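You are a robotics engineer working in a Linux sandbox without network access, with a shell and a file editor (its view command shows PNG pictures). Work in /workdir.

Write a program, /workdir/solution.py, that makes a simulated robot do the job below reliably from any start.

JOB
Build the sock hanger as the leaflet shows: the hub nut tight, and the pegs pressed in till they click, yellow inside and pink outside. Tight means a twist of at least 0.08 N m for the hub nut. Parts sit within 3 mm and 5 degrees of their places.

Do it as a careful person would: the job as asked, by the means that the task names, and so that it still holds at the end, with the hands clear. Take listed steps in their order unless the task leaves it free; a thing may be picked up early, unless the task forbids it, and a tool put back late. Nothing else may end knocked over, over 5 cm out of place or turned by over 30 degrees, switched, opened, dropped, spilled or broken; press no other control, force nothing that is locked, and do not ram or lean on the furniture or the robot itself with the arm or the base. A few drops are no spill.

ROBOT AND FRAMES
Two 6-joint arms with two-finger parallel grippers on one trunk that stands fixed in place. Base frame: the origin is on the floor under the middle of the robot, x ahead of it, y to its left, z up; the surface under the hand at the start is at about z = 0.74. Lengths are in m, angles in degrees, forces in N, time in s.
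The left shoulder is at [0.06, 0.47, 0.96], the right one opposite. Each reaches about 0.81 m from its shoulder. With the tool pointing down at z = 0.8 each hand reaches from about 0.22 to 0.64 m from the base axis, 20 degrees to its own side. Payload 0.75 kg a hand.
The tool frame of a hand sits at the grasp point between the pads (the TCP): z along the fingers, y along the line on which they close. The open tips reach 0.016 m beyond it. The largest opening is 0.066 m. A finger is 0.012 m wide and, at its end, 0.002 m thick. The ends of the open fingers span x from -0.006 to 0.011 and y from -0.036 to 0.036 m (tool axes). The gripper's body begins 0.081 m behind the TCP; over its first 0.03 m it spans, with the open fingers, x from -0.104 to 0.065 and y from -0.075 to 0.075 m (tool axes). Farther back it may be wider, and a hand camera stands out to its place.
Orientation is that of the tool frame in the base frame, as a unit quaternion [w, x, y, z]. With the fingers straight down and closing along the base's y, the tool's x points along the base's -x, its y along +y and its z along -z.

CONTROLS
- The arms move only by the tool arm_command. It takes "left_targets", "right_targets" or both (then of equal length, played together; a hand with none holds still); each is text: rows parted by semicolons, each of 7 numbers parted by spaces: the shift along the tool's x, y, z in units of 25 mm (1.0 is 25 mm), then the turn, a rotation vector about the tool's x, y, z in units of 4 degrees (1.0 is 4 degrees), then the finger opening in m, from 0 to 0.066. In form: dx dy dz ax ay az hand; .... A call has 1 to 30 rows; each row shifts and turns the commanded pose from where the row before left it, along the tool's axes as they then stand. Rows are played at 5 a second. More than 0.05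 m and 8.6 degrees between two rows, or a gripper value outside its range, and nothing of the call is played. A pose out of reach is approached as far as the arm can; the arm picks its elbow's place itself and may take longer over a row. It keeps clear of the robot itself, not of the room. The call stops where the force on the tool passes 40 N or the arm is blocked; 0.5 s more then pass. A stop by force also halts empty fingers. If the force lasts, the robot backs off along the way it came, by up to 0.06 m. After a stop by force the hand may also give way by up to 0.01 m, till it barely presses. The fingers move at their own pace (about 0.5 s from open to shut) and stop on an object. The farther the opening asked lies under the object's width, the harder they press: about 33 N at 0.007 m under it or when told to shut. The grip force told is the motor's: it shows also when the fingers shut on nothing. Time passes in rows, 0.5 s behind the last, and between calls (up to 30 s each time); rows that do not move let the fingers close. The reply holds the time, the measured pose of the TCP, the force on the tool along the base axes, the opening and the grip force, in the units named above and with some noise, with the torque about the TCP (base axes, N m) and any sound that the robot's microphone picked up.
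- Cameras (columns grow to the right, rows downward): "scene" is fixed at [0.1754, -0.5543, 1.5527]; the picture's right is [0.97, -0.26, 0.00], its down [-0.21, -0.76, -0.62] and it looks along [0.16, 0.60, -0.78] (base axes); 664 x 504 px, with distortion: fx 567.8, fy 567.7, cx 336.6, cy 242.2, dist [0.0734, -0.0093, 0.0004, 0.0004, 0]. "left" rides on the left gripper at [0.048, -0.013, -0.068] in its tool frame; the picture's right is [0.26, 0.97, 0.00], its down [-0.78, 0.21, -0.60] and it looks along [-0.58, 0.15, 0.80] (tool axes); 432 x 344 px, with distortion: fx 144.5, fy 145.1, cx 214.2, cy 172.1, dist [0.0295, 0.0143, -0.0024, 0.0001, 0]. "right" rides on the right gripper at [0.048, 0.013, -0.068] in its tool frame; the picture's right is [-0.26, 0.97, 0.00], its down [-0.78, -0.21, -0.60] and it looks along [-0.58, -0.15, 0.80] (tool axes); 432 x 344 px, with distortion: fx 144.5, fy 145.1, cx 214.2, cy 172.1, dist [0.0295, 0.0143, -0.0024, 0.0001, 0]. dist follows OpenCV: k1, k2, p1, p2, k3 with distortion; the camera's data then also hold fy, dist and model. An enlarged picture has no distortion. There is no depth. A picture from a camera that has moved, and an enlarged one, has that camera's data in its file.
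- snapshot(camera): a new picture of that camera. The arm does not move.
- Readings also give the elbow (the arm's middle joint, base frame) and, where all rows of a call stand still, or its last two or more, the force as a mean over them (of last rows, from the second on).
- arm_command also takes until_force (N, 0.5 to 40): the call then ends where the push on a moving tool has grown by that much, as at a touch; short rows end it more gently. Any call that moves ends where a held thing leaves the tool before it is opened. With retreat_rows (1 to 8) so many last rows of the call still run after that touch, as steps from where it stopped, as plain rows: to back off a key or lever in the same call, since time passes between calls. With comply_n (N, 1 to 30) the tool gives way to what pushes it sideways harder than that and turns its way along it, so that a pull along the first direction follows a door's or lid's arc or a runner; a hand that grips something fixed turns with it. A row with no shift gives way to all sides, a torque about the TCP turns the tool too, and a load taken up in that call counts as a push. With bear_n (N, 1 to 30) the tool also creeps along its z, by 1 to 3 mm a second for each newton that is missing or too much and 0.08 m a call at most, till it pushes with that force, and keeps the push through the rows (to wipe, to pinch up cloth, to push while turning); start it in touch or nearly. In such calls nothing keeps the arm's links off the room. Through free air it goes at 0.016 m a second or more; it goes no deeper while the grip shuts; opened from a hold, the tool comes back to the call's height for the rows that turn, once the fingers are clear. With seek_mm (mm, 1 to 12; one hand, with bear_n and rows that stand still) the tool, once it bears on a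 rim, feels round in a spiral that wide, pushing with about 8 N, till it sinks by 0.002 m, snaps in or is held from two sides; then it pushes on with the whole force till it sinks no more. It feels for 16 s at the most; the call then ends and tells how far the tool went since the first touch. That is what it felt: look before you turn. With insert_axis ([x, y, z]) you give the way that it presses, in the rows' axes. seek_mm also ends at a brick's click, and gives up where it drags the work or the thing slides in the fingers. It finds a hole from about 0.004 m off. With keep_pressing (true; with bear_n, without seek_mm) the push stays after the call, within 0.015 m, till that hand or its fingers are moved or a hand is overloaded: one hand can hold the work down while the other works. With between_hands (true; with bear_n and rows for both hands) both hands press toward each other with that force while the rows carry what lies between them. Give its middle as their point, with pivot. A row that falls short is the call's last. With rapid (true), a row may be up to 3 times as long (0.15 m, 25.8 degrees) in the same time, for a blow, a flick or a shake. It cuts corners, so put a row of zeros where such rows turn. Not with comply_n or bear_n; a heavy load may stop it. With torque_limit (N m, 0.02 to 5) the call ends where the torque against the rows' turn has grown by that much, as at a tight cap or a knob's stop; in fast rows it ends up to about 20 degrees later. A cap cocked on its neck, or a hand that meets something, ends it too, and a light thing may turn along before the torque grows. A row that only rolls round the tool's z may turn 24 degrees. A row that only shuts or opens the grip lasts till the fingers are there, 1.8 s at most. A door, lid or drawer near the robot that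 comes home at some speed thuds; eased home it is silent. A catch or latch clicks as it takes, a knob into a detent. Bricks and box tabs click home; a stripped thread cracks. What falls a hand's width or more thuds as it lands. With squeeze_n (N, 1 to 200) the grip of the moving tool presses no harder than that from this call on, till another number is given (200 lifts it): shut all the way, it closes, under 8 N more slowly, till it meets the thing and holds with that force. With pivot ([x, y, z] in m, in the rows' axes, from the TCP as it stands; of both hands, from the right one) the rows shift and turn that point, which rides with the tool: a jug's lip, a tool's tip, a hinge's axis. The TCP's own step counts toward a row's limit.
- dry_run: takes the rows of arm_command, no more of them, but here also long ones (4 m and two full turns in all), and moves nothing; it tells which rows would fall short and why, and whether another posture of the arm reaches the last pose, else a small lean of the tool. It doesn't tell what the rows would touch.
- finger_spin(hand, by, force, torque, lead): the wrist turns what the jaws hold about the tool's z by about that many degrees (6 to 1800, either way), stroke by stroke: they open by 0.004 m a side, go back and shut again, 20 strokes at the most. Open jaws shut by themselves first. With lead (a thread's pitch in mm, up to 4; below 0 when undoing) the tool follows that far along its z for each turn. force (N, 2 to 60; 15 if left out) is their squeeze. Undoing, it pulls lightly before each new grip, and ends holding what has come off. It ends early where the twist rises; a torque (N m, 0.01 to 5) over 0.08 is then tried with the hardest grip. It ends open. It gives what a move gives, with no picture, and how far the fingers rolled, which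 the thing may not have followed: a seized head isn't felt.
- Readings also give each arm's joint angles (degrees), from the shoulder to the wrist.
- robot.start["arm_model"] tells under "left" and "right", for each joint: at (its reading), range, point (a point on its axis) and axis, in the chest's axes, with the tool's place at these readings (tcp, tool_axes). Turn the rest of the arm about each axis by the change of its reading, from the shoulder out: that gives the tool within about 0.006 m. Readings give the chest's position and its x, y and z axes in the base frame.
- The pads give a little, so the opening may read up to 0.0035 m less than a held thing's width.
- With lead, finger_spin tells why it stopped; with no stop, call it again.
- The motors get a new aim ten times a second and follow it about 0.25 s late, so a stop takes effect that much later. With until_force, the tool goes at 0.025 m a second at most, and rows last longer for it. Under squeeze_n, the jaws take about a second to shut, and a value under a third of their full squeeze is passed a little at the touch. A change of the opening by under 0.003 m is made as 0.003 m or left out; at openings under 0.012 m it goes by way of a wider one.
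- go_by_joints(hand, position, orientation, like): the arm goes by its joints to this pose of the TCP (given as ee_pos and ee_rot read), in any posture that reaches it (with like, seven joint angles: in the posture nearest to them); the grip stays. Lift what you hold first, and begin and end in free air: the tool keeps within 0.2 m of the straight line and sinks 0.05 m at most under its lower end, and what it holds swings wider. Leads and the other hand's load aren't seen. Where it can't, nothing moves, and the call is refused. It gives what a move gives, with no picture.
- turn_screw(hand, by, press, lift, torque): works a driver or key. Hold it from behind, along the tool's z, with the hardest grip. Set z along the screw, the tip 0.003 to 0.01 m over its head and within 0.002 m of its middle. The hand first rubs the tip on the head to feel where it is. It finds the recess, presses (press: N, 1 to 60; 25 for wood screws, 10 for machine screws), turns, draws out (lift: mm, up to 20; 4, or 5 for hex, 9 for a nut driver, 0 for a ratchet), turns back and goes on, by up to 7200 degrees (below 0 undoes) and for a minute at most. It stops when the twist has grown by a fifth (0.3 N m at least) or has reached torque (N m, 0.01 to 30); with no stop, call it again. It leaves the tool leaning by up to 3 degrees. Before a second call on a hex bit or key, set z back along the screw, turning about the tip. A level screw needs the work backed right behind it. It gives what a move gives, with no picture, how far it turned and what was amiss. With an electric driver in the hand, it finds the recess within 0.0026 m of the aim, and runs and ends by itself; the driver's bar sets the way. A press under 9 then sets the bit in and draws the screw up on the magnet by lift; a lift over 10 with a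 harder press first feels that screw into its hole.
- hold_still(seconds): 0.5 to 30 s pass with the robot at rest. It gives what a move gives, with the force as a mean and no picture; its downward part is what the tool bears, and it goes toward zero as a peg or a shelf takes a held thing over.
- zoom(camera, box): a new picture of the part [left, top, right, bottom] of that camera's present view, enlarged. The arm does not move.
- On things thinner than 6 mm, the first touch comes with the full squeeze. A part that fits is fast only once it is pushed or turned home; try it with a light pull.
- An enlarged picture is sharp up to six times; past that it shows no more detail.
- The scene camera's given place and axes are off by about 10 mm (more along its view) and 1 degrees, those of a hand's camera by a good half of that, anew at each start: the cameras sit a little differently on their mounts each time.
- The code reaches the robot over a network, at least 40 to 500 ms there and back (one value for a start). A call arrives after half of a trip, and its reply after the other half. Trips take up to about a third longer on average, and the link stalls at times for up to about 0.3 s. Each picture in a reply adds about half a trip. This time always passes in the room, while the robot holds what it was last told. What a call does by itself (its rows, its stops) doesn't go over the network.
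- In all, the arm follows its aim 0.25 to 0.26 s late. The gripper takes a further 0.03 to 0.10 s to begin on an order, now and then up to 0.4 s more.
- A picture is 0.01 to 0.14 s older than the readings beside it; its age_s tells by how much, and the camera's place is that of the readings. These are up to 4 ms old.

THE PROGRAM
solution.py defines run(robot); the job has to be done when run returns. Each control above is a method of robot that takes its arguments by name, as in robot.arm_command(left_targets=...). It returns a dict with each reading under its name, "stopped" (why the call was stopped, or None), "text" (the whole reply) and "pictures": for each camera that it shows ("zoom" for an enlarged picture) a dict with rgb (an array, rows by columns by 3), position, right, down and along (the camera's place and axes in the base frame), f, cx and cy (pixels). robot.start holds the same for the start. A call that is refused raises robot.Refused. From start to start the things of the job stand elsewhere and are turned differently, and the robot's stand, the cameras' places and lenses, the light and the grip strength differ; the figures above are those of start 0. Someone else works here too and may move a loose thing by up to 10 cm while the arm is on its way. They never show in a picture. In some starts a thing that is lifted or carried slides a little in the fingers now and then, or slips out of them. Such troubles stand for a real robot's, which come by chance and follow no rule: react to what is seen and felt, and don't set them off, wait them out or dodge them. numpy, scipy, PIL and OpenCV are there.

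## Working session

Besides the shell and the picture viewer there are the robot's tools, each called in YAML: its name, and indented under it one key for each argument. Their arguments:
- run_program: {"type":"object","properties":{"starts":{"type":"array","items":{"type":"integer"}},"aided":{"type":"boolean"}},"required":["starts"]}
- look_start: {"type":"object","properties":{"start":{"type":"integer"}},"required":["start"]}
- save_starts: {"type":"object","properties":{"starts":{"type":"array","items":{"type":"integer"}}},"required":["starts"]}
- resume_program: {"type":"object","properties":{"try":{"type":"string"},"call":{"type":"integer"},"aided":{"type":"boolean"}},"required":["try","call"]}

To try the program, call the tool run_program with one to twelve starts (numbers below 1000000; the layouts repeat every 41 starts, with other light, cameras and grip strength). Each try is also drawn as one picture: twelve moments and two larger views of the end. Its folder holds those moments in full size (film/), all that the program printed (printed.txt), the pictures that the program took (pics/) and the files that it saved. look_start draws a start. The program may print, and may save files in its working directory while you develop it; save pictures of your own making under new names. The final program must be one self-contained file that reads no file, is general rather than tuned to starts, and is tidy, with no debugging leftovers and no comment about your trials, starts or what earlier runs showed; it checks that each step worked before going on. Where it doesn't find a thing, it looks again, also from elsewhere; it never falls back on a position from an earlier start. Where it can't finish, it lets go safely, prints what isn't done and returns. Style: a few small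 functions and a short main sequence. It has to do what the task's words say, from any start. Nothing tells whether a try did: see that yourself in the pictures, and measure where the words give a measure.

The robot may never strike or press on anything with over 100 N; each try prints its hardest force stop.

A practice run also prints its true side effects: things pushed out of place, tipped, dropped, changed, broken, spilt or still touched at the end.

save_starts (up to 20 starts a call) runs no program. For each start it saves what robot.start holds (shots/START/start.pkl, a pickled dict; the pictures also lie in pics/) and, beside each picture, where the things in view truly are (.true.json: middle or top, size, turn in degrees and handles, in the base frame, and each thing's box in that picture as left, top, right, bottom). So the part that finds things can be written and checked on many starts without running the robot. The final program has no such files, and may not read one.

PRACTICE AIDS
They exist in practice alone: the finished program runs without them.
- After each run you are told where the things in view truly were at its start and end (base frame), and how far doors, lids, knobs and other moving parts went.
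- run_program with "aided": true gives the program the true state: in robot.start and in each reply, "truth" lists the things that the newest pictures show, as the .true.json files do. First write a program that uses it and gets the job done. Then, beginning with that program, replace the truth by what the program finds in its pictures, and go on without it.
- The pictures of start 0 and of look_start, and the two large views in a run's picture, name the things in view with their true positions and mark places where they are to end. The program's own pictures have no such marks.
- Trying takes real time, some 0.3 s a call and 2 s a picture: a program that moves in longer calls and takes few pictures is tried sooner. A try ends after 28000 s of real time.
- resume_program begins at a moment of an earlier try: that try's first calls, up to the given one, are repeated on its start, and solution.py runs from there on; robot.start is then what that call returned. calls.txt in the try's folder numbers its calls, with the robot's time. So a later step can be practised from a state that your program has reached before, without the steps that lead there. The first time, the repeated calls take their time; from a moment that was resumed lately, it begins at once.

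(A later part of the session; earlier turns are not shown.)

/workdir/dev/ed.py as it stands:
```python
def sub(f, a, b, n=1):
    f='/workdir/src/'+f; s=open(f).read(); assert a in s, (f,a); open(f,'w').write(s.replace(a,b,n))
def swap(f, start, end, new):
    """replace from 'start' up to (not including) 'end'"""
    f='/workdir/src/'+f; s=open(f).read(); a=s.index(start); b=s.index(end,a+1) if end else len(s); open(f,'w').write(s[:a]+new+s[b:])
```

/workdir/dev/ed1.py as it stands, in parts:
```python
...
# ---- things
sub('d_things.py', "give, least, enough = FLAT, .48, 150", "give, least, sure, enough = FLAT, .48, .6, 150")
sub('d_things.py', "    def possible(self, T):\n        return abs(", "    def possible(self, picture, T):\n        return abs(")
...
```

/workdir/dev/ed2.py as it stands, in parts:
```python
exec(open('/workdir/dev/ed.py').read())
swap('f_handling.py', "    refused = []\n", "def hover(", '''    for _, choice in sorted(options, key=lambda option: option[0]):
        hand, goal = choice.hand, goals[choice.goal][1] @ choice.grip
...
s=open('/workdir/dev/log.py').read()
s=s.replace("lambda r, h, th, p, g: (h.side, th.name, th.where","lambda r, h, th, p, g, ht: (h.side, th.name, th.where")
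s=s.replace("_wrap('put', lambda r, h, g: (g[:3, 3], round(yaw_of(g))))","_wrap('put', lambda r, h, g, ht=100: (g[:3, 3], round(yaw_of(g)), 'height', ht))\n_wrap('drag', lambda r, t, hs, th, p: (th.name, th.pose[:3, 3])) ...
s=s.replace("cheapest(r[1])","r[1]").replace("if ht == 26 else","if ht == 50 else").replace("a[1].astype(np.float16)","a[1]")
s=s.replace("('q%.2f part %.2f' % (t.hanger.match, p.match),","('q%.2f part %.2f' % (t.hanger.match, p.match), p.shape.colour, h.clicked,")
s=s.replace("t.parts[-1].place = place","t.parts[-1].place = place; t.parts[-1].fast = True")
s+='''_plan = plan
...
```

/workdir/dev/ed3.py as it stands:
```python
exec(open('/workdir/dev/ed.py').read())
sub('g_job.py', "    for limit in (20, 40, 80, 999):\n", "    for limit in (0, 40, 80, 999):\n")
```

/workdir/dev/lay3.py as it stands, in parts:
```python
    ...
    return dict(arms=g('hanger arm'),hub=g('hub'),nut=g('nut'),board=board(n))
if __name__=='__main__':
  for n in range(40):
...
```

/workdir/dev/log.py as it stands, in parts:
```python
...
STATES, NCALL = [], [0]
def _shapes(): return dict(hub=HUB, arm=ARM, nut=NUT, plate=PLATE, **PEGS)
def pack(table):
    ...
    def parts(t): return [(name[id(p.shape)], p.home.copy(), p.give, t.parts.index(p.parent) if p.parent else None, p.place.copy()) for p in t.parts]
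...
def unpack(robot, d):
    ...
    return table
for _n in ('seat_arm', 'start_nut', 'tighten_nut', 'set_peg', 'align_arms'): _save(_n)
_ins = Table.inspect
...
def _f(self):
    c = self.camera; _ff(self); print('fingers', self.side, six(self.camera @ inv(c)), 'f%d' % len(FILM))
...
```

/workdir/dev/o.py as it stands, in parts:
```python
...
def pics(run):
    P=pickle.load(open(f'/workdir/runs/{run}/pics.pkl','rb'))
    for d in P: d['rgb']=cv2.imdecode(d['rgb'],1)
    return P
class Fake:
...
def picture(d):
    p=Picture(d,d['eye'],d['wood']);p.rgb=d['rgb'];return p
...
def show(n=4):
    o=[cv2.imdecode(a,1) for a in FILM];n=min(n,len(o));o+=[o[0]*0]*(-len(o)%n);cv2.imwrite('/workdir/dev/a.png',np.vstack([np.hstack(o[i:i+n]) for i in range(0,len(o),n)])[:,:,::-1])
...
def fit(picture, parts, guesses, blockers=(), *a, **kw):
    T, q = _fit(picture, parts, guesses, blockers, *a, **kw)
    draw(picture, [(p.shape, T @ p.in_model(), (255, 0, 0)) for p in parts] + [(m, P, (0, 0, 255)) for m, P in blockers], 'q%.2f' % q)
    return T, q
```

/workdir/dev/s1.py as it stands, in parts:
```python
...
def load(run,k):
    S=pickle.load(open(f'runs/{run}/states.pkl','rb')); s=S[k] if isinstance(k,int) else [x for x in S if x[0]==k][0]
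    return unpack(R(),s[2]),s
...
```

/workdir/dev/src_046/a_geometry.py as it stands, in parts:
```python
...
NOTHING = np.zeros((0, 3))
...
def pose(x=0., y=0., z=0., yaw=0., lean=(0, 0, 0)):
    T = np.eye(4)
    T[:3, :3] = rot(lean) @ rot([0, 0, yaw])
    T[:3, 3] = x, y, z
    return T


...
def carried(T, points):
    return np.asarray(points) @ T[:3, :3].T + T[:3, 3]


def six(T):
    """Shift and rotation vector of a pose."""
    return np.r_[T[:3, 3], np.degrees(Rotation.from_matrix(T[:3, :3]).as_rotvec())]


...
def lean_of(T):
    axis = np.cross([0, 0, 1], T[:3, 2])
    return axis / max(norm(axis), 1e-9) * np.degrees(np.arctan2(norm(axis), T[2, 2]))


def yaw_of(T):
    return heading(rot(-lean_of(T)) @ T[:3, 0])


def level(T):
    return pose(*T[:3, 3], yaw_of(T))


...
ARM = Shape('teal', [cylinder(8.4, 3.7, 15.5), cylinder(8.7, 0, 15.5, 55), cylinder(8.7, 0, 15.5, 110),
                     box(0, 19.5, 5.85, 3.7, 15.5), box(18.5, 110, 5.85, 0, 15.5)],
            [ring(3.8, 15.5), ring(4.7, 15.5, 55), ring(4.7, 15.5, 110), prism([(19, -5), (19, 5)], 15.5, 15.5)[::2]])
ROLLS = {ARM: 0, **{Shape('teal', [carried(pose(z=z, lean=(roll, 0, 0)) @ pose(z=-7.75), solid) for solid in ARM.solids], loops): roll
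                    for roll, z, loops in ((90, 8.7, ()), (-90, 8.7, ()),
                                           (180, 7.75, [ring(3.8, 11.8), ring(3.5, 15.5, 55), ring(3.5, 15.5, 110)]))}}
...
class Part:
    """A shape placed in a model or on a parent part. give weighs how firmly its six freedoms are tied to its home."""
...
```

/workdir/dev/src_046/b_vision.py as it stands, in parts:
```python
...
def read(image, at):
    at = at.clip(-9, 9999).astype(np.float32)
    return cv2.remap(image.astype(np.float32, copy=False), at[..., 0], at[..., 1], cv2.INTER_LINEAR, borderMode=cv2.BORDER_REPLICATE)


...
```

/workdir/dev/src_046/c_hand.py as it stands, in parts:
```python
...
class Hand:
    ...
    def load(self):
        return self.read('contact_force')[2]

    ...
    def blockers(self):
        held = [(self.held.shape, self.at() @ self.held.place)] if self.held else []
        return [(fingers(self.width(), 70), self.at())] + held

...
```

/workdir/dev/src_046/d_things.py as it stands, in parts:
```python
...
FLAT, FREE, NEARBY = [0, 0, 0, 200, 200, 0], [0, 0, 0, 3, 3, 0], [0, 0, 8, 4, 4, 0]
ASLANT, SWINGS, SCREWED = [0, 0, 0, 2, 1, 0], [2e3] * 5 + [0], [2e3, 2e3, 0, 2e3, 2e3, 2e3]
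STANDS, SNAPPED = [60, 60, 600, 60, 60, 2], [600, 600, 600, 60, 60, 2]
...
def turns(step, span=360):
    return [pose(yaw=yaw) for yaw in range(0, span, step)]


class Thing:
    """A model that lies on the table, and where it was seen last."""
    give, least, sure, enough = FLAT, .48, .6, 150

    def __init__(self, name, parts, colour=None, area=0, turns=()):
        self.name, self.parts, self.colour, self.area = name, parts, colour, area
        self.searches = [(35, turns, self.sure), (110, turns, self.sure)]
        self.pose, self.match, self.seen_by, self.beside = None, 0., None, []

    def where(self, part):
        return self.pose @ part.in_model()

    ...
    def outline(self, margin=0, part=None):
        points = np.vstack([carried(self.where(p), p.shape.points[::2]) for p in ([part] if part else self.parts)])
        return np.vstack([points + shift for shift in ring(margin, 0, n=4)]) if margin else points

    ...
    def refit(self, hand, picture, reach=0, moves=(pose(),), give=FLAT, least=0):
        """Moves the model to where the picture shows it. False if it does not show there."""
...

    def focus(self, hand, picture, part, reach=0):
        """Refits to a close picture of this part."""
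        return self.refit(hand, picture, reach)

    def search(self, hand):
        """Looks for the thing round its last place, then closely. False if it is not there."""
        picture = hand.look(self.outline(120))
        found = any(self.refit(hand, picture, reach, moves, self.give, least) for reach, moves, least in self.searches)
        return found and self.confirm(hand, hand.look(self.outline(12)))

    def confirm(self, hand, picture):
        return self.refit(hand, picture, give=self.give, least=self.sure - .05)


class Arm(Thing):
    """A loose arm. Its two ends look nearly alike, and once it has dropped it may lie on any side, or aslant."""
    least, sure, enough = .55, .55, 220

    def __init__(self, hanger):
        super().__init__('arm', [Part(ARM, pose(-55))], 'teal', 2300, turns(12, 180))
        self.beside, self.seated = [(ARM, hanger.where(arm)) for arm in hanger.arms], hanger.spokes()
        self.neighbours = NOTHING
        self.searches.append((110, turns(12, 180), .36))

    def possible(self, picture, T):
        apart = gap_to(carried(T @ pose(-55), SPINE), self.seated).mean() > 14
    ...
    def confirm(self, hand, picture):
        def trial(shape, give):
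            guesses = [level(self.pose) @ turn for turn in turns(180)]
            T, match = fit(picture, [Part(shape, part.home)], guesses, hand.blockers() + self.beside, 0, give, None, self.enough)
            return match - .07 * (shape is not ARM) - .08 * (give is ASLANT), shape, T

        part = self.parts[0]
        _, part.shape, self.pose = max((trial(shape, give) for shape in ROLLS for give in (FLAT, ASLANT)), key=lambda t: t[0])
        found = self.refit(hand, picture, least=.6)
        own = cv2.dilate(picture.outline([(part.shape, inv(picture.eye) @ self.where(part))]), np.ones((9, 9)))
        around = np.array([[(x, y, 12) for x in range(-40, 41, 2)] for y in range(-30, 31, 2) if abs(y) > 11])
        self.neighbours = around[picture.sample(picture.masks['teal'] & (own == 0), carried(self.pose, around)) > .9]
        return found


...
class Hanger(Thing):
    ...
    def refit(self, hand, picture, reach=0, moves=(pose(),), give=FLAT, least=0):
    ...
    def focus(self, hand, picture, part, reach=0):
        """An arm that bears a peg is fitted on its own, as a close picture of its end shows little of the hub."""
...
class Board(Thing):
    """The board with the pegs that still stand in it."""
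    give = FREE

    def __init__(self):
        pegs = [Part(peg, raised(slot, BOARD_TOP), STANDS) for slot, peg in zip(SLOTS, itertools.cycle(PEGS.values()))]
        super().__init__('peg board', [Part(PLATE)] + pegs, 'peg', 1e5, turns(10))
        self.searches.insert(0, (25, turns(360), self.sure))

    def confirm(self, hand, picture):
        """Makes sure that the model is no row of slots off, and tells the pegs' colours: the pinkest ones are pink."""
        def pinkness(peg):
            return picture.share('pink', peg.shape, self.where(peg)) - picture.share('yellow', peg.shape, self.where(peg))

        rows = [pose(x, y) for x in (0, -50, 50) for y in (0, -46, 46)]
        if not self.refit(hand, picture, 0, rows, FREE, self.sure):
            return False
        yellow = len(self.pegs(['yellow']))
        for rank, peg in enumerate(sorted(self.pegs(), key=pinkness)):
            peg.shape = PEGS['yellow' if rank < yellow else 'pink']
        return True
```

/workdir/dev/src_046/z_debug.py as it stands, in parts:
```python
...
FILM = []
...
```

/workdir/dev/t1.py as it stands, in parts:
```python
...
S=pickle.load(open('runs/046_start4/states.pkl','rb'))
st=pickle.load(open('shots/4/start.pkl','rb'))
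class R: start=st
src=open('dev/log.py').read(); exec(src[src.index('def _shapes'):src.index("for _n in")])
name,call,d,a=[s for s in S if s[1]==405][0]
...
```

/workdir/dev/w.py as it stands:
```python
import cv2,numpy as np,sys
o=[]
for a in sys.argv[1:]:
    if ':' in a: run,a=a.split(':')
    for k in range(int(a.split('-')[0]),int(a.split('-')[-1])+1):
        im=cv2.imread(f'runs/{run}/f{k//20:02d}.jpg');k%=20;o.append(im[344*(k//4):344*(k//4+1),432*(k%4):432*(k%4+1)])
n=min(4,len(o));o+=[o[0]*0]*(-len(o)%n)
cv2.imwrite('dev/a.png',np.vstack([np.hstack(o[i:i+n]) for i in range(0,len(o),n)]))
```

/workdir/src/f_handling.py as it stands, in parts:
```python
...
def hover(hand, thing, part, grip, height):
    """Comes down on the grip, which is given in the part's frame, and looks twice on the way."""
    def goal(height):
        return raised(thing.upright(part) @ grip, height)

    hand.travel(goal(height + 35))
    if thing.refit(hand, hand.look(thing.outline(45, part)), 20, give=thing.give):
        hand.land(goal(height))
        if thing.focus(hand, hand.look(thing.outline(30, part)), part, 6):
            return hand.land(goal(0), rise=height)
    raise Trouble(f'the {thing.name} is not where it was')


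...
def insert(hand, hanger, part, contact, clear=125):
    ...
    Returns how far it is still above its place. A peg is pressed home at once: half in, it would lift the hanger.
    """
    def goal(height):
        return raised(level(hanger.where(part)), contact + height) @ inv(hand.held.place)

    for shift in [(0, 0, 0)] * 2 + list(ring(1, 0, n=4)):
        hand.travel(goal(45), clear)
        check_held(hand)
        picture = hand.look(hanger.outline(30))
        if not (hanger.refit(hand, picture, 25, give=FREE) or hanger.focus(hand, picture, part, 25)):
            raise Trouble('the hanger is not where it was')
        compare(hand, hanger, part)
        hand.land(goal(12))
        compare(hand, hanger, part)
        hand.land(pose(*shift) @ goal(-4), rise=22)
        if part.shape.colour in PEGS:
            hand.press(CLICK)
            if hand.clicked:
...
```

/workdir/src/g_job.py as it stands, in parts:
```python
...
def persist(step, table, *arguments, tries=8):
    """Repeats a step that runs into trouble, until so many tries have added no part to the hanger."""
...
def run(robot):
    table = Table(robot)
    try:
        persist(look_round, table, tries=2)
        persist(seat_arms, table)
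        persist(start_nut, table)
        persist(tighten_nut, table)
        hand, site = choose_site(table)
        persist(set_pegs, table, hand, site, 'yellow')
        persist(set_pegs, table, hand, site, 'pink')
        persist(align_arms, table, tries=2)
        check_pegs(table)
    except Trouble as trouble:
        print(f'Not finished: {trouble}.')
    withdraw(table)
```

View /workdir/dev/a.png

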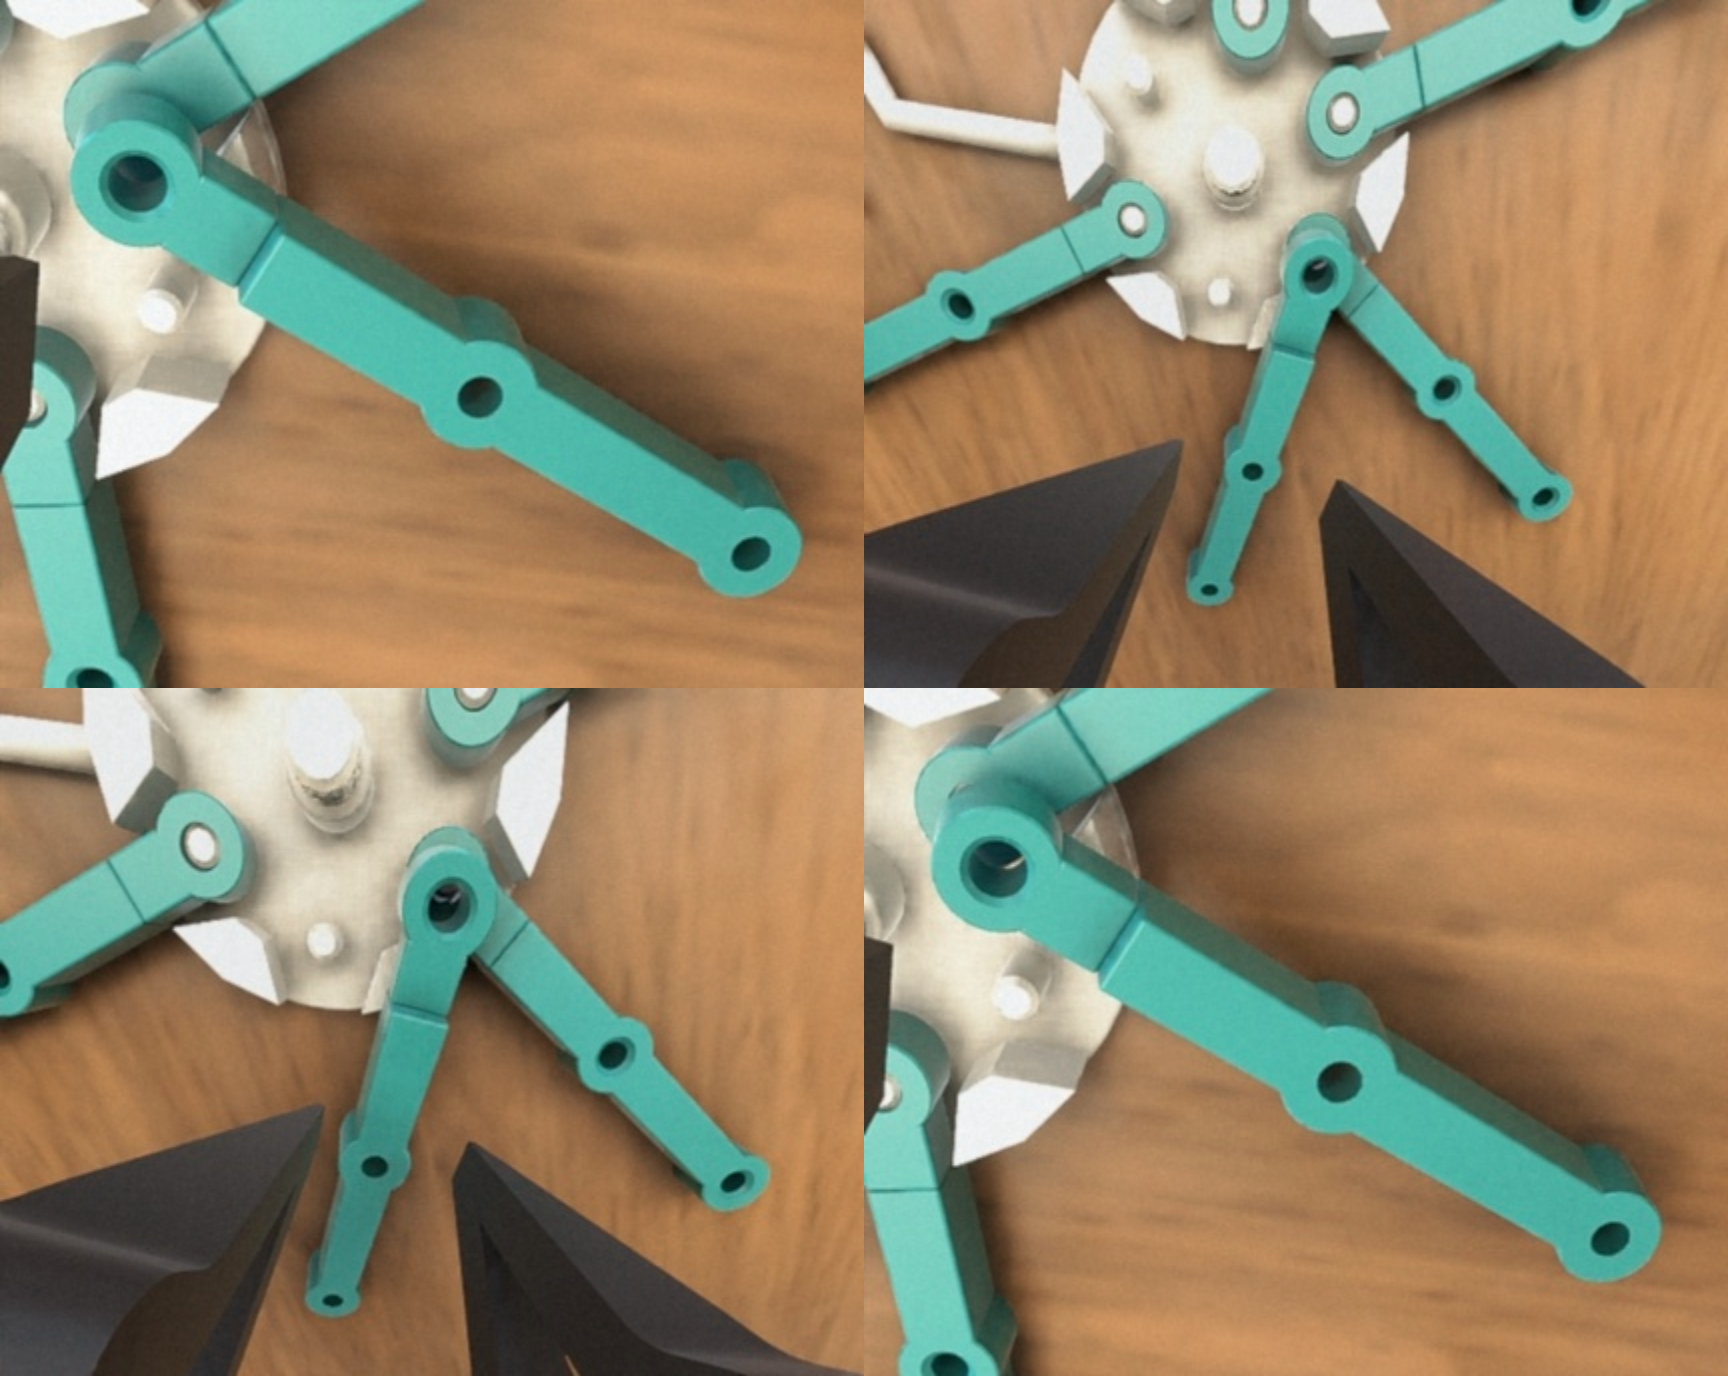

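```bash
cd /workdir; cat > dev/t4.py <<'E'
exec(open('/workdir/dev/o.py').read())
P=pics('048_start31')
back=[s for s,r in ROLLS.items() if r==180][0]
for d in P:
    if d['frame'] in (57,199,260,208,209):
        p=picture(d); h=Fake(d)
        T0=pose(563,406,748,61)@pose(lean=(0,11,0))
        for T in (T0, pose(563,406,743,61)):
          for give in (ASLANT,[0,0,0,.5,.1,0],[0,0,0,20,.1,0]):
            T1,q=fit(p,[Part(back,pose(-55))],[T],h.blockers(),10,give,None,220)
            T2,q2=fit(p,[Part(back,pose(-55))],[T1],h.blockers(),0,give,None,220); FILM.pop(-2)
            print(d['frame'],give,'%.2f %.2f'%(q,q2),T2[:3,3],six(inv(level(T1))@T1)[3:5],six(inv(level(T2))@T2)[3:5])
FILM[:]=FILM[1::6]+FILM[4::6]
show(5)
E
python dev/t4.py
```

```text
57 [0, 0, 0, 2, 1, 0] 0.78 0.88 [563.9 402.8 751.7] [-2.5 10.1] [-4. 10.]
57 [0, 0, 0, 0.5, 0.1, 0] 0.89 0.88 [564.  402.7 751.7] [-4.2  9.9] [-4.5 10. ]
57 [0, 0, 0, 20, 0.1, 0] 0.58 0.57 [562.6 403.2 752.5] [ 0.3 10.5] [ 0.2 10.5]
57 [0, 0, 0, 2, 1, 0] 0.25 0.28 [561.6 403.7 745.1] [0.1 0.7] [-0.2  0.8]
57 [0, 0, 0, 0.5, 0.1, 0] 0.30 0.29 [559.2 404.1 750.5] [-2.6  5.3] [-4.   6.5]
57 [0, 0, 0, 20, 0.1, 0] 0.28 0.29 [560.1 405.4 746.7] [-0.1  4.8] [-0.1  5. ]
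199 [0, 0, 0, 2, 1, 0] 0.85 0.88 [561.5 404.7 751.3] [-3.4  9.4] [-4.4  9.4]
199 [0, 0, 0, 0.5, 0.1, 0] 0.89 0.89 [561.5 404.7 751.4] [-4.4  9.4] [-4.6  9.4]
199 [0, 0, 0, 20, 0.1, 0] 0.59 0.58 [560.2 405.2 752.3] [-0.1  9.9] [-0.2  9.9]
199 [0, 0, 0, 2, 1, 0] 0.59 0.87 [561.8 404.8 750.4] [-1.5  5.5] [-3.8  8.8]
199 [0, 0, 0, 0.5, 0.1, 0] 0.89 0.89 [561.5 404.7 751.4] [-4.4  9.3] [-4.6  9.4]
199 [0, 0, 0, 20, 0.1, 0] 0.59 0.58 [560.2 405.2 752.3] [-0.1  9.6] [-0.2  9.9]
208 [0, 0, 0, 2, 1, 0] 0.83 0.87 [562.7 402.6 756.6] [-2.4 11.8] [-3.8 11.6]
208 [0, 0, 0, 0.5, 0.1, 0] 0.92 0.91 [563.2 403.5 753.9] [-5.6 10. ] [-5.6 10.2]
208 [0, 0, 0, 20, 0.1, 0] 0.74 0.74 [562.  404.5 753.1] [ 0.  10.1] [-0. 10.]
208 [0, 0, 0, 2, 1, 0] 0.62 0.85 [562.6 402.8 755.4] [-1.   6.2] [-3.5 10.4]
208 [0, 0, 0, 0.5, 0.1, 0] 0.88 0.90 [563.  403.3 754.4] [-4.5 10.8] [-5.3 10.5]
208 [0, 0, 0, 20, 0.1, 0] 0.74 0.75 [562.  404.4 753.2] [-0.   9.8] [-0.1 10.1]
209 [0, 0, 0, 2, 1, 0] 0.78 0.84 [562.7 404.4 753.7] [-2.9 11.1] [-4.7 10.5]
209 [0, 0, 0, 0.5, 0.1, 0] 0.85 0.85 [562.8 404.4 753.4] [-4.9 10.4] [-5.3 10.2]
209 [0, 0, 0, 20, 0.1, 0] 0.65 0.64 [561.5 404.6 754.2] [ 0.1 10.8] [ 0.1 10.8]
209 [0, 0, 0, 2, 1, 0] 0.75 0.85 [562.7 404.3 753.7] [-3.2  9.4] [-4.8 10.4]
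209 [0, 0, 0, 0.5, 0.1, 0] 0.85 0.84 [562.8 404.4 753.3] [-5.  10.2] [-5.3 10.2]
209 [0, 0, 0, 20, 0.1, 0] 0.65 0.65 [561.5 404.6 754.2] [ 0.  10.4] [-0.  10.7]
260 [0, 0, 0, 2, 1, 0] 0.83 0.87 [561.3 404.2 751.2] [-3.5  9.9] [-4.6  9.8]
260 [0, 0, 0, 0.5, 0.1, 0] 0.87 0.89 [561.3 404.2 751.2] [-4.6  9.8] [-4.8  9.8]
260 [0, 0, 0, 20, 0.1, 0] 0.60 0.56 [560.1 404.7 751.9] [-0.2 11.5] [-0.2 10.1]
260 [0, 0, 0, 2, 1, 0] 0.55 0.82 [562.  404.4 749.5] [-0.9  4.8] [-3.5  8.7]
260 [0, 0, 0, 0.5, 0.1, 0] 0.87 0.88 [561.3 404.2 751.2] [-4.6  9.7] [-4.8  9.8]
260 [0, 0, 0, 20, 0.1, 0] 0.56 0.55 [560.1 404.7 751.8] [-0.1  9.8] [-0.2 10. ]
```

View /workdir/dev/a.png

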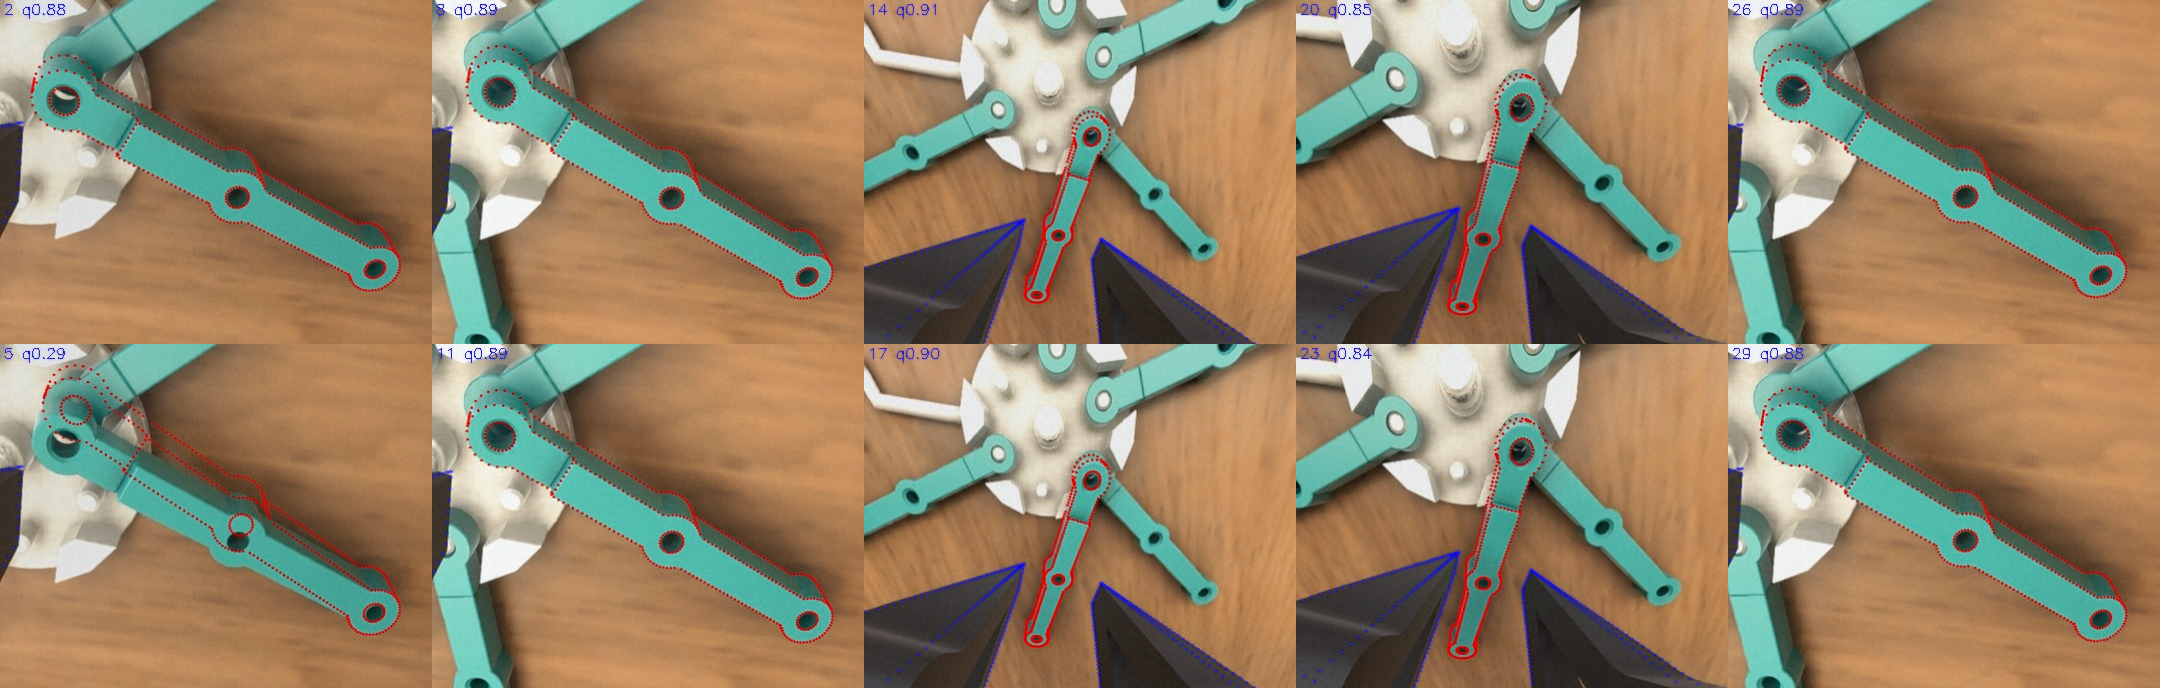

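```bash
cd /workdir; cat > dev/t3.py <<'E'
exec(open('/workdir/dev/ed.py').read())
sub('d_things.py','ASLANT, SWINGS, SCREWED = [0, 0, 0, 2, 1, 0],','ASLANT, SWINGS, SCREWED = [0, 0, 0, .3, .1, 0],')
swap('d_things.py','''        def trial(shape, give):''','''        found = self.refit(hand, picture, least=.6)''','''        def trial(shape, turn, aslant):
            guesses = [level(self.pose) @ turn @ pose(lean=(0, pitch, 0)) for pitch in ((0, 11, -11) if aslant else [0])]
            T, match = fit(picture, [Part(shape, part.home)], guesses, hand.blockers() + self.beside, 10 * aslant,
                           ASLANT if aslant else FLAT, None, self.enough)
            return match - .07 * (shape is not ARM) - .08 * aslant, shape, T

        part, trials = self.parts[0], []
        for aslant in (False, True):
            if not any(score > .75 for score, _, _ in trials):
                trials += [trial(shape, turn, aslant) for shape in ROLLS for turn in turns(180)]
        _, part.shape, self.pose = max(trials, key=lambda trial: trial[0])
''')
E
python dev/t3.py
cat > dev/t4.py <<'E'
exec(open('/workdir/dev/o.py').read())
src=open('dev/log.py').read(); exec(src[src.index('def _shapes'):src.index("for _n in")])
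class R: start=pickle.load(open('shots/4/start.pkl','rb'))
def state(run,call): return unpack(R,[s for s in pickle.load(open(f'runs/{run}/states.pkl','rb')) if s[1]==call][0][2])
if __name__=='__main__':
  P=pics('048_start31')
  for call,f0 in ((197,56),(265,92),(326,126),(452,198),(564,259)):
    t=state('048_start31',call); t0=time.time()
    ds=[d for d in P if d['frame']==f0][-1:]+[d for d in P if d['frame']==f0+1][:1]
    arm=Arm(t.hanger); arm.pose=pose(570,409,740)
    it=iter(ds)
    class H(Fake):
        def look(s,pts): s.d=next(it); return picture(s.d)
    h=H(ds[0]); n=len(FILM); r=arm.search(h); FILM[n:]=FILM[-1:]
    print(r,'%.2f'%arm.match,ROLLS[arm.parts[0].shape],arm.pose[:3,3],yaw_of(arm.pose),lean_of(arm.pose),len(arm.neighbours),'%.1f s'%(time.time()-t0))
  P=pics('048_start54')
  for fr in (434,438):
    d=[d for d in P if d['frame']==fr][0]; t=state('048_start54',1633); H=t.hanger; h=Fake(d); p=picture(d)
    arm=min(H.arms,key=lambda a:norm(carried(H.where(a),[110,0,0])[:2]-d['at'][:2,3]))
    T0=H.pose
    print(H.refit(h,p,20,give=FREE),H.match); H.pose=T0
    print(H.focus(h,p,arm,20),H.match,six(inv(T0)@H.pose), d['at'][:3,3])
  show(5)
E
python dev/t4.py
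```

```text
True 0.88 180 [564.  402.7 751.7] 63.86239412999521 [-10.9   0.4   0. ] 0 1.9 s
True 0.88 180 [561.8 403.9 751.6] 61.929308934300444 [-10.7   0.5   0. ] 0 1.9 s
True 0.89 180 [561.9 404.2 751.1] 62.26630418645602 [-10.5   0.4   0. ] 0 2.1 s
True 0.90 180 [561.5 404.7 751.4] 61.688516532287316 [-10.4   0.5   0. ] 0 2.1 s
True 0.88 180 [561.3 404.2 751.2] 61.55282490167365 [-10.8   0.5   0. ] 0 2.2 s
  lean [ 0.6 -0.8  0. ]
True 0.4911937377690802
True 0.7938144329896907 [24.2 -2.1 -0.4  0.   0.  -1.3] [606.3 349.2 863.7]
False 0.4522417153996101
True 0.8866799204771372 [24.1 -3.1 -0.5  0.   0.  -0.1] [605.3 341.2 862. ]
```

View /workdir/dev/a.png

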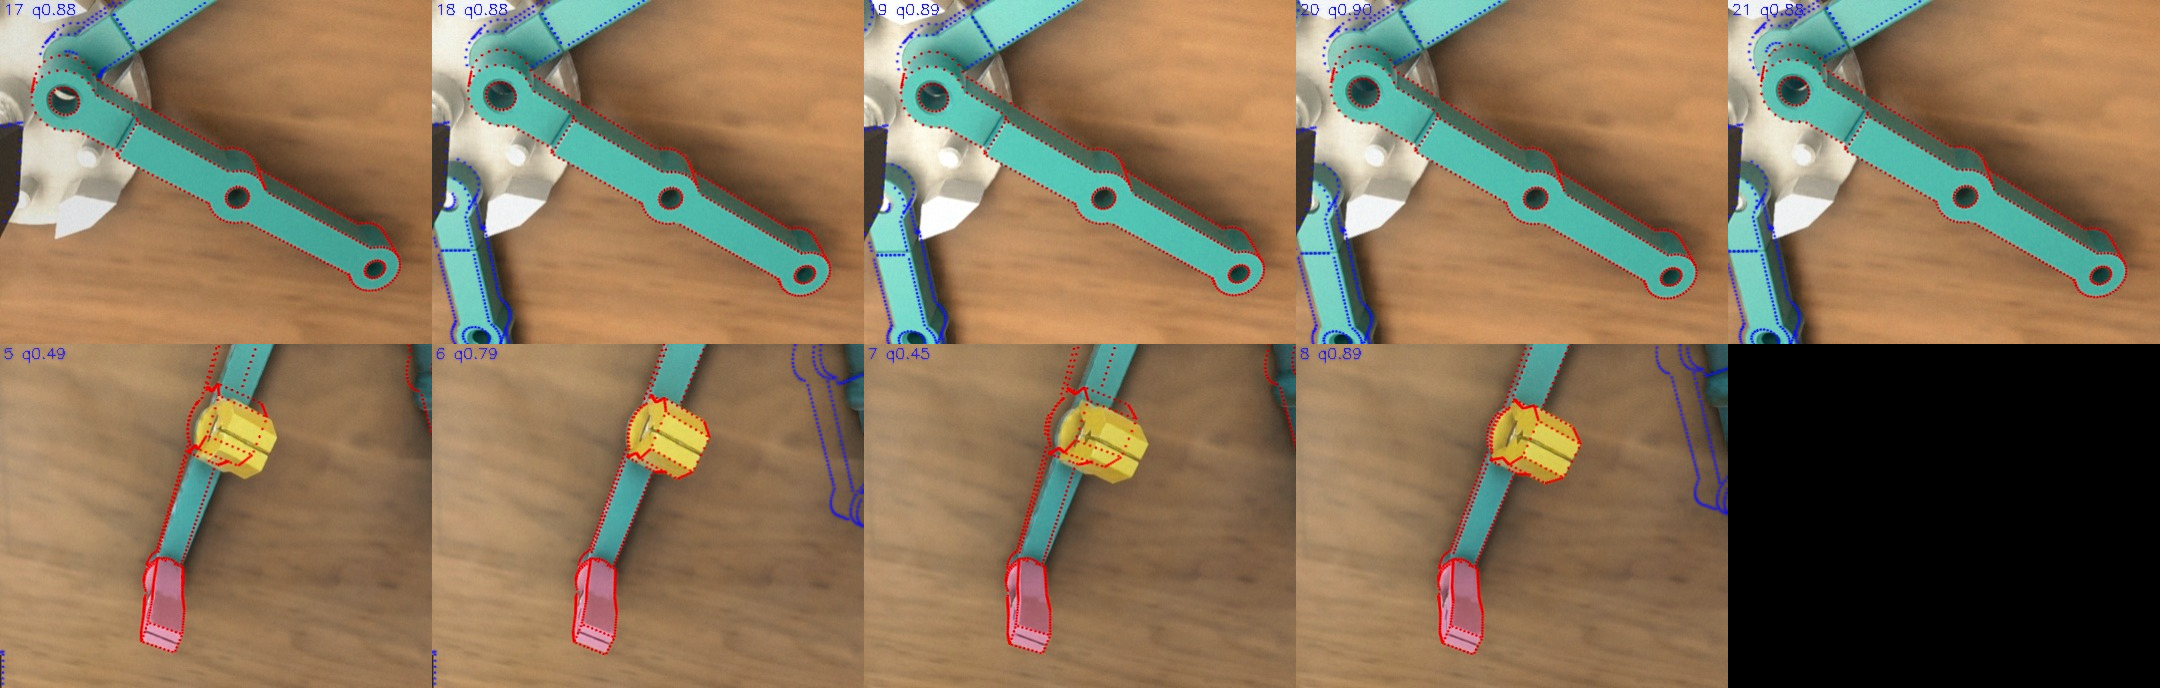

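```bash
cd /workdir; sed -n 238,246p runs/048_start23/log.txt | cut -c1-160; grep "inspect peg board" runs/048_start23/log.txt | cut -c1-120; sed -n 225,233p runs/048_start28/log.txt | cut -c1-160;  grep "inspect peg board" runs/048_start28/log.txt | cut -c1-120; grep -h "hover.*peg board" runs/04[68]*/log.txt | grep -o "q0\.[0-9]*" | sort | uniq -c | head -12; echo; grep -h "hover.* hub" runs/04[68]*/log.txt | grep -o "q0\.[0-9]*" | sort | uniq -c | head
```

```text
  put f389 t2088 [410.  70. 755.] 30 height 14
 inspect hub f392 t2098 [410.  70.] True q0.84 left [413.8  69.5 739.1] -111 [ 3.  -8.2 -9.1 -3.1 13.3  4.1]
 inspect hub f395 t2116 [413.8  69.5] True q0.79 right [420.2  55.5 740.8] -118 [ 2.7 -8.5 -9.3 -3.2 12.9  3.9]
the peg board is not where it was; trying again
== set_peg call 1468 t2120
 inspect hub f399 t2135 [420.2  55.5] True q0.83 left [413.6  69.3 739.3] -111 [ 2.9 -8.3 -9.1 -3.2 13.3  4. ]
 inspect peg board f401 t2146 [ 426.9 -200.6] True q0.74 right [ 412.  -202.6  741.3] 34 
 inspect hub f404 t2159 [413.6  69.3] True q0.79 right [419.8  55.5 740.7] -118 [ 2.7 -8.5 -9.4 -3.3 12.8  3.9]
  hover f406 t2173 right peg board q0.79 lean 0 stretch 499 off [0.6 1.4 1. ]
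 inspect peg board f10 t67 [ 445. -155.] False q0.54 
 inspect peg board f13 t110 [ 435. -205.] True q0.82 right [ 412.6 -204.4  739.8] 29 
 inspect peg board f254 t1136 [ 412.6 -204.4] True q0.85 right [ 413.4 -206.   740.5] 29 
 inspect peg board f401 t2146 [ 426.9 -200.6] True q0.74 right [ 412.  -202.6  741.3] 34 
  put f370 t1892 [360.   50.  750.9] -6 height 14
 inspect hub f373 t1903 [360.  50.] True q0.90 left [363.7  48.2 739.8] 99 [  2.5   9.4   3.3   0.5   2.9 -11. ]
 inspect hub f376 t1919 [363.7  48.2] True q0.88 right [354.8  45.7 735.1] 99 [  2.3   9.6   3.2   0.4   2.9 -11.1]
the peg board is not where it was; trying again
== set_peg call 1474 t1929
 inspect hub f381 t1944 [354.8  45.7] True q0.90 left [363.2  49.2 739.6] 99 [  2.6   9.4   3.3   0.6   3.  -10.9]
 inspect peg board f383 t1954 [ 343.9 -208.6] True q0.93 right [ 383.1 -207.3  737.9] -12 
 inspect hub f386 t1965 [363.2  49.2] True q0.88 right [355.1  46.1 735. ] 99 [  2.3   9.5   3.2   0.4   2.9 -11.1]
  hover f388 t1980 right peg board q0.79 lean 0 stretch 502 off [-0.9  1.4  0.1]
 inspect peg board f10 t65 [ 435. -165.] False q0.59 
 inspect peg board f14 t85 [ 350. -130.] True q0.86 right [ 362.3 -204.8  736.9] -3 
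 inspect peg board f383 t1954 [ 343.9 -208.6] True q0.93 right [ 383.1 -207.3  737.9] -12 
      1 q0.56
      1 q0.60
      1 q0.62
      1 q0.63
      2 q0.64
      2 q0.66
      3 q0.68
      5 q0.69
      8 q0.70
      3 q0.71
      5 q0.72
      4 q0.73

      1 q0.63
      1 q0.64
      1 q0.66
      3 q0.67
      2 q0.68
      3 q0.69
      3 q0.70
      5 q0.71
      7 q0.72
     12 q0.73
```

```bash
cd /workdir; python dev/w.py 048_start28:376-377 381-382 386-387 048_start23:395 399-400 404-405; grep "hover.*peg board\|take.*peg board" runs/048_start28/log.txt | cut -c1-130
```

```text
  hover f248 t1065 right peg board q0.90 lean 7 stretch 478 off [ 1.1  0.3 -1. ]
  take f248 t1073 right peg board [ 418.1 -194.1  754.8] q0.90 gap 11.0 lean 7 [1.3 0.6 1.1]
  hover f269 t1218 right peg board q0.81 lean 7 stretch 411 off [ 0.9  1.5 -0.5]
  take f269 t1227 right peg board [ 370.6 -187.2  754.2] q0.81 gap 11.0 lean 7 [0.5 1.5 0.7]
  hover f282 t1284 right peg board q0.88 lean 7 stretch 418 off [-1.7 -1.4 -1.3]
  take f282 t1292 right peg board [ 364.4 -231.   754.7] q0.88 gap 11.0 lean 7 [-1.4 -0.9  1.7]
  hover f303 t1427 right peg board q0.94 lean 0 stretch 370 off [-1.3 -1.9 -0.3]
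  take f303 t1435 right peg board [ 316.1 -222.8  754.1] q0.94 gap 10.8 lean 0 [-1.1 -1.8  1. ]
  hover f313 t1496 right peg board q0.92 lean 0 stretch 405 off [-1.8 -1.1  0.2]
  take f313 t1503 right peg board [ 323.6 -175.2  753.1] q0.92 gap 10.8 lean 0 [-2.4 -1.1  0.4]
  hover f334 t1644 right peg board q0.82 lean 7 stretch 430 off [0.1 0.1 0.8]
  take f334 t1652 right peg board [ 332.2 -130.2  753.6] q0.82 gap 11.0 lean 7 [ 0.3  0.2 -0.3]
  hover f346 t1715 right peg board q0.84 lean 0 stretch 367 off [-1.3  0.8  1.9]
  take f346 t1724 right peg board [ 356.7 -272.2  755.6] q0.84 gap 10.8 lean 0 [-1.4  1.1 -1.5]
  hover f357 t1784 right peg board q0.90 lean 7 stretch 356 off [-1.  -0.8  0.1]
  take f357 t1793 right peg board [ 309.8 -264.1  755.2] q0.90 gap 11.0 lean 7 [-0.5 -1.   0.2]
  hover f388 t1980 right peg board q0.79 lean 0 stretch 502 off [-0.9  1.4  0.1]
  take f388 t1987 right peg board [ 452.8 -165.2  753.8] q0.79 gap 10.8 lean 0 [-1.   1.4  0.2]
  hover f399 t2048 right peg board q0.80 lean 0 stretch 475 off [-1.4  0.1 -0.2]
  take f399 t2056 right peg board [ 404.2 -152.3  753.1] q0.80 gap 10.8 lean 0 [-1.5  0.4  0.7]
  hover f420 t2195 right peg board q0.77 lean 0 stretch 400 off [-0.1  2.1  0.5]
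  take f420 t2202 right peg board [ 410.7 -296.3  754.8] q0.77 gap 11.0 lean 0 [-0.4  2.1 -0. ]
  hover f442 t2340 right peg board q0.90 lean 0 stretch 430 off [ 1.   1.6 -0.2]
  take f442 t2347 right peg board [ 423.6 -255.2  755. ] q0.90 gap 11.0 lean 0 [1.  1.7 0.5]
```

View /workdir/dev/a.png

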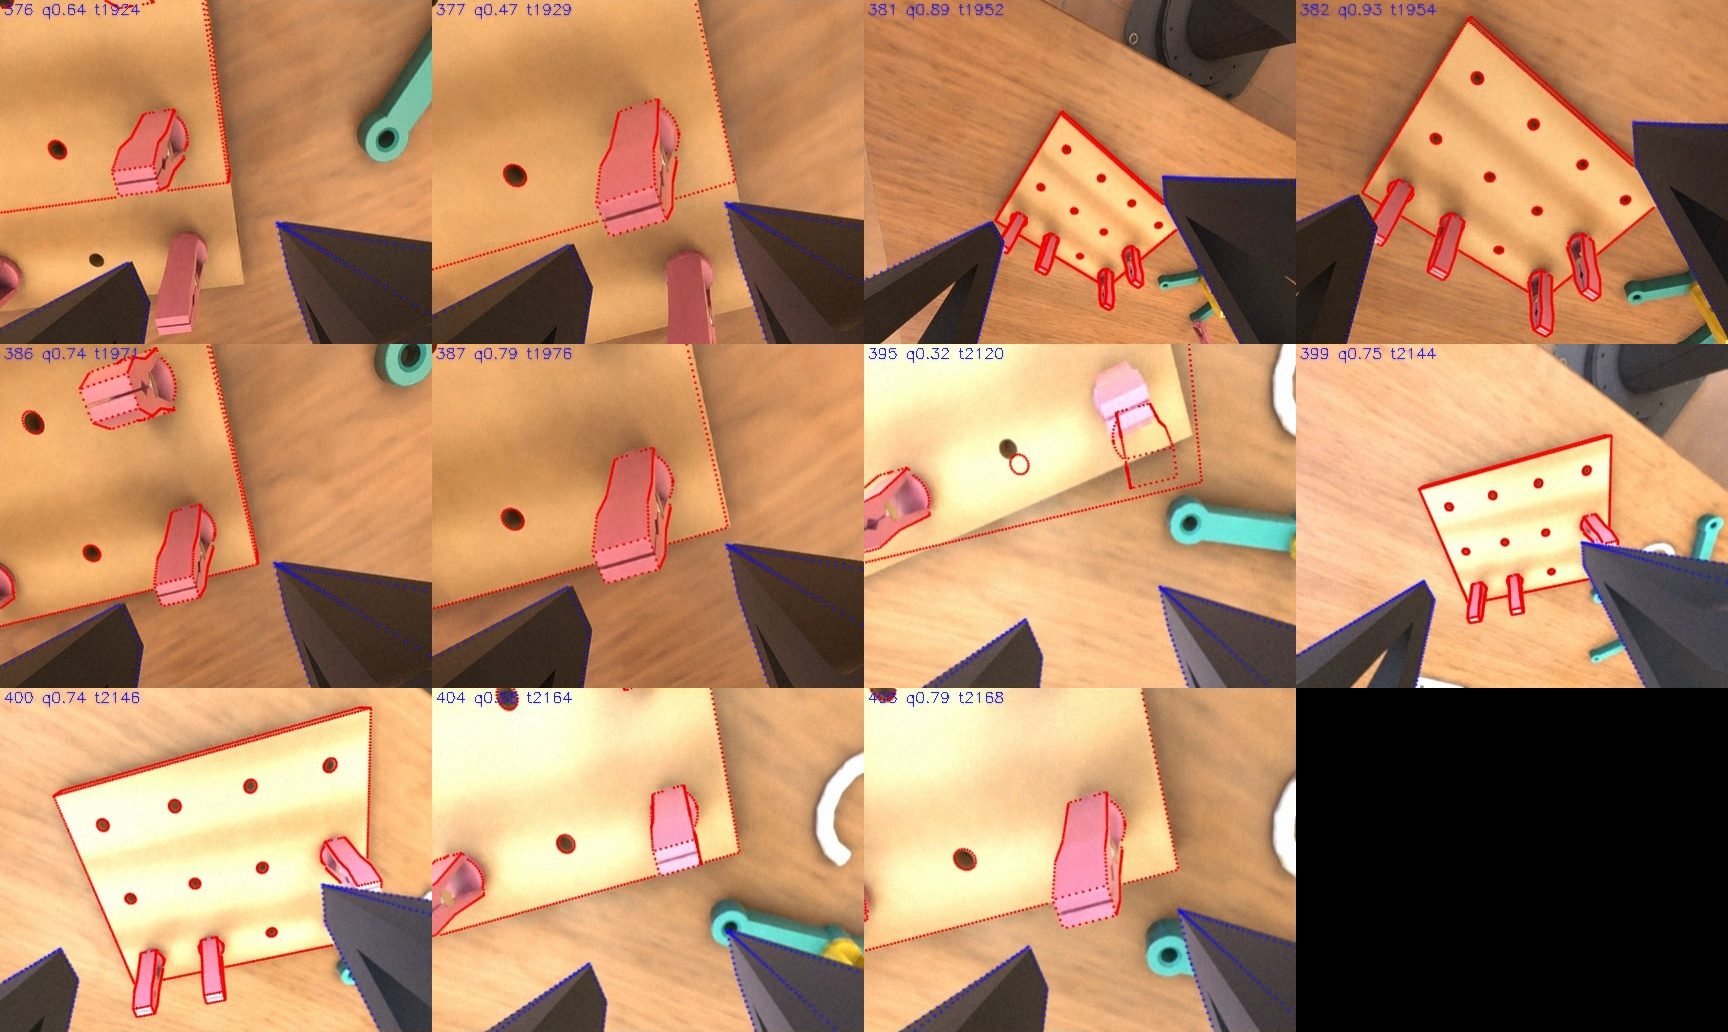

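```bash
cd /workdir; cat > dev/t3.py <<'E'
exec(open('/workdir/dev/ed.py').read())
sub('d_things.py','''    give, least, sure, enough = FLAT, .48, .6, 150
''','''    give, least, sure, enough, leeway = FLAT, .48, .6, 150, 35
''')
sub('d_things.py','''    def focus(self, hand, picture, part, reach=0):
        """Refits to a close picture of this part."""''','''    def follow(self, hand, part):
        """Looks at the whole thing from a new posture, in which the readings may be off by a few centimetres."""
        picture = hand.look(self.outline(40))
        return self.refit(hand, picture, self.leeway, give=self.give, least=self.sure) or self.focus(hand, picture, part, 25)

    def focus(self, hand, picture, part, reach=0):
        """Refits to a close picture of this part."""''')
sub('d_things.py','''    least, sure, enough = .55, .55, 220
''','''    least, sure, enough, leeway = .55, .65, 220, 25
''')
sub('d_things.py','''        self.neighbours = NOTHING
        self.searches.append((110, turns(12, 180), .36))
''','''        self.neighbours = NOTHING
        self.searches = [(reach, turns(12, 180), least) for reach, least in ((35, .55), (110, .55), (110, .36))]
''')
sub('d_things.py','''    """The board with the pegs that still stand in it."""
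    give = FREE
''','''    """The board with the pegs that still stand in it. It looks much the same when it is a row of slots off."""
    give, rows = FREE, [pose(x, y) for x in (0, -50, 50) for y in (0, -46, 46)]
''')
sub('d_things.py','''    def confirm(self, hand, picture):
        """Makes sure that the model is no row of slots off, and tells the pegs' colours: the pinkest ones are pink."""''','''    def follow(self, hand, part):
        return self.refit(hand, hand.look(self.outline(40)), 25, self.rows, FREE, self.sure - .05)

    def confirm(self, hand, picture):
        """Also tells the pegs' colours: the pinkest ones are pink."""''')
sub('d_things.py','''        rows = [pose(x, y) for x in (0, -50, 50) for y in (0, -46, 46)]
        if not self.refit(hand, picture, 0, rows, FREE, self.sure):''','''        if not self.refit(hand, picture, 0, self.rows, FREE, self.sure):''')
sub('f_handling.py','''    if thing.refit(hand, hand.look(thing.outline(45, part)), 20, give=thing.give):''','''    if thing.follow(hand, part):''')
sub('f_handling.py','''        picture = hand.look(hanger.outline(30))
        if not (hanger.refit(hand, picture, 25, give=FREE) or hanger.focus(hand, picture, part, 25)):''','''        if not hanger.follow(hand, part):''')
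sub('g_job.py','persist(align_arms, table, tries=2)','persist(align_arms, table, tries=4)')
E
python dev/t3.py; cat >> dev/log.py <<'E'
for _c in (Thing, Board):
    def _fo(self, hand, part, _f=_c.follow):
        T = self.where(part); r = _f(self, hand, part)
        print('   follow', hand.side, self.name, 'f%d' % len(FILM), r, 'q%.2f' % self.match, six(inv(T) @ self.where(part))[[0, 1, 2, 5]])
        return r
    _c.follow = _fo
E
python dev/res.py 048_start31 197 dev/e20.py
```

```text
048_start31 seat_arm 197
```

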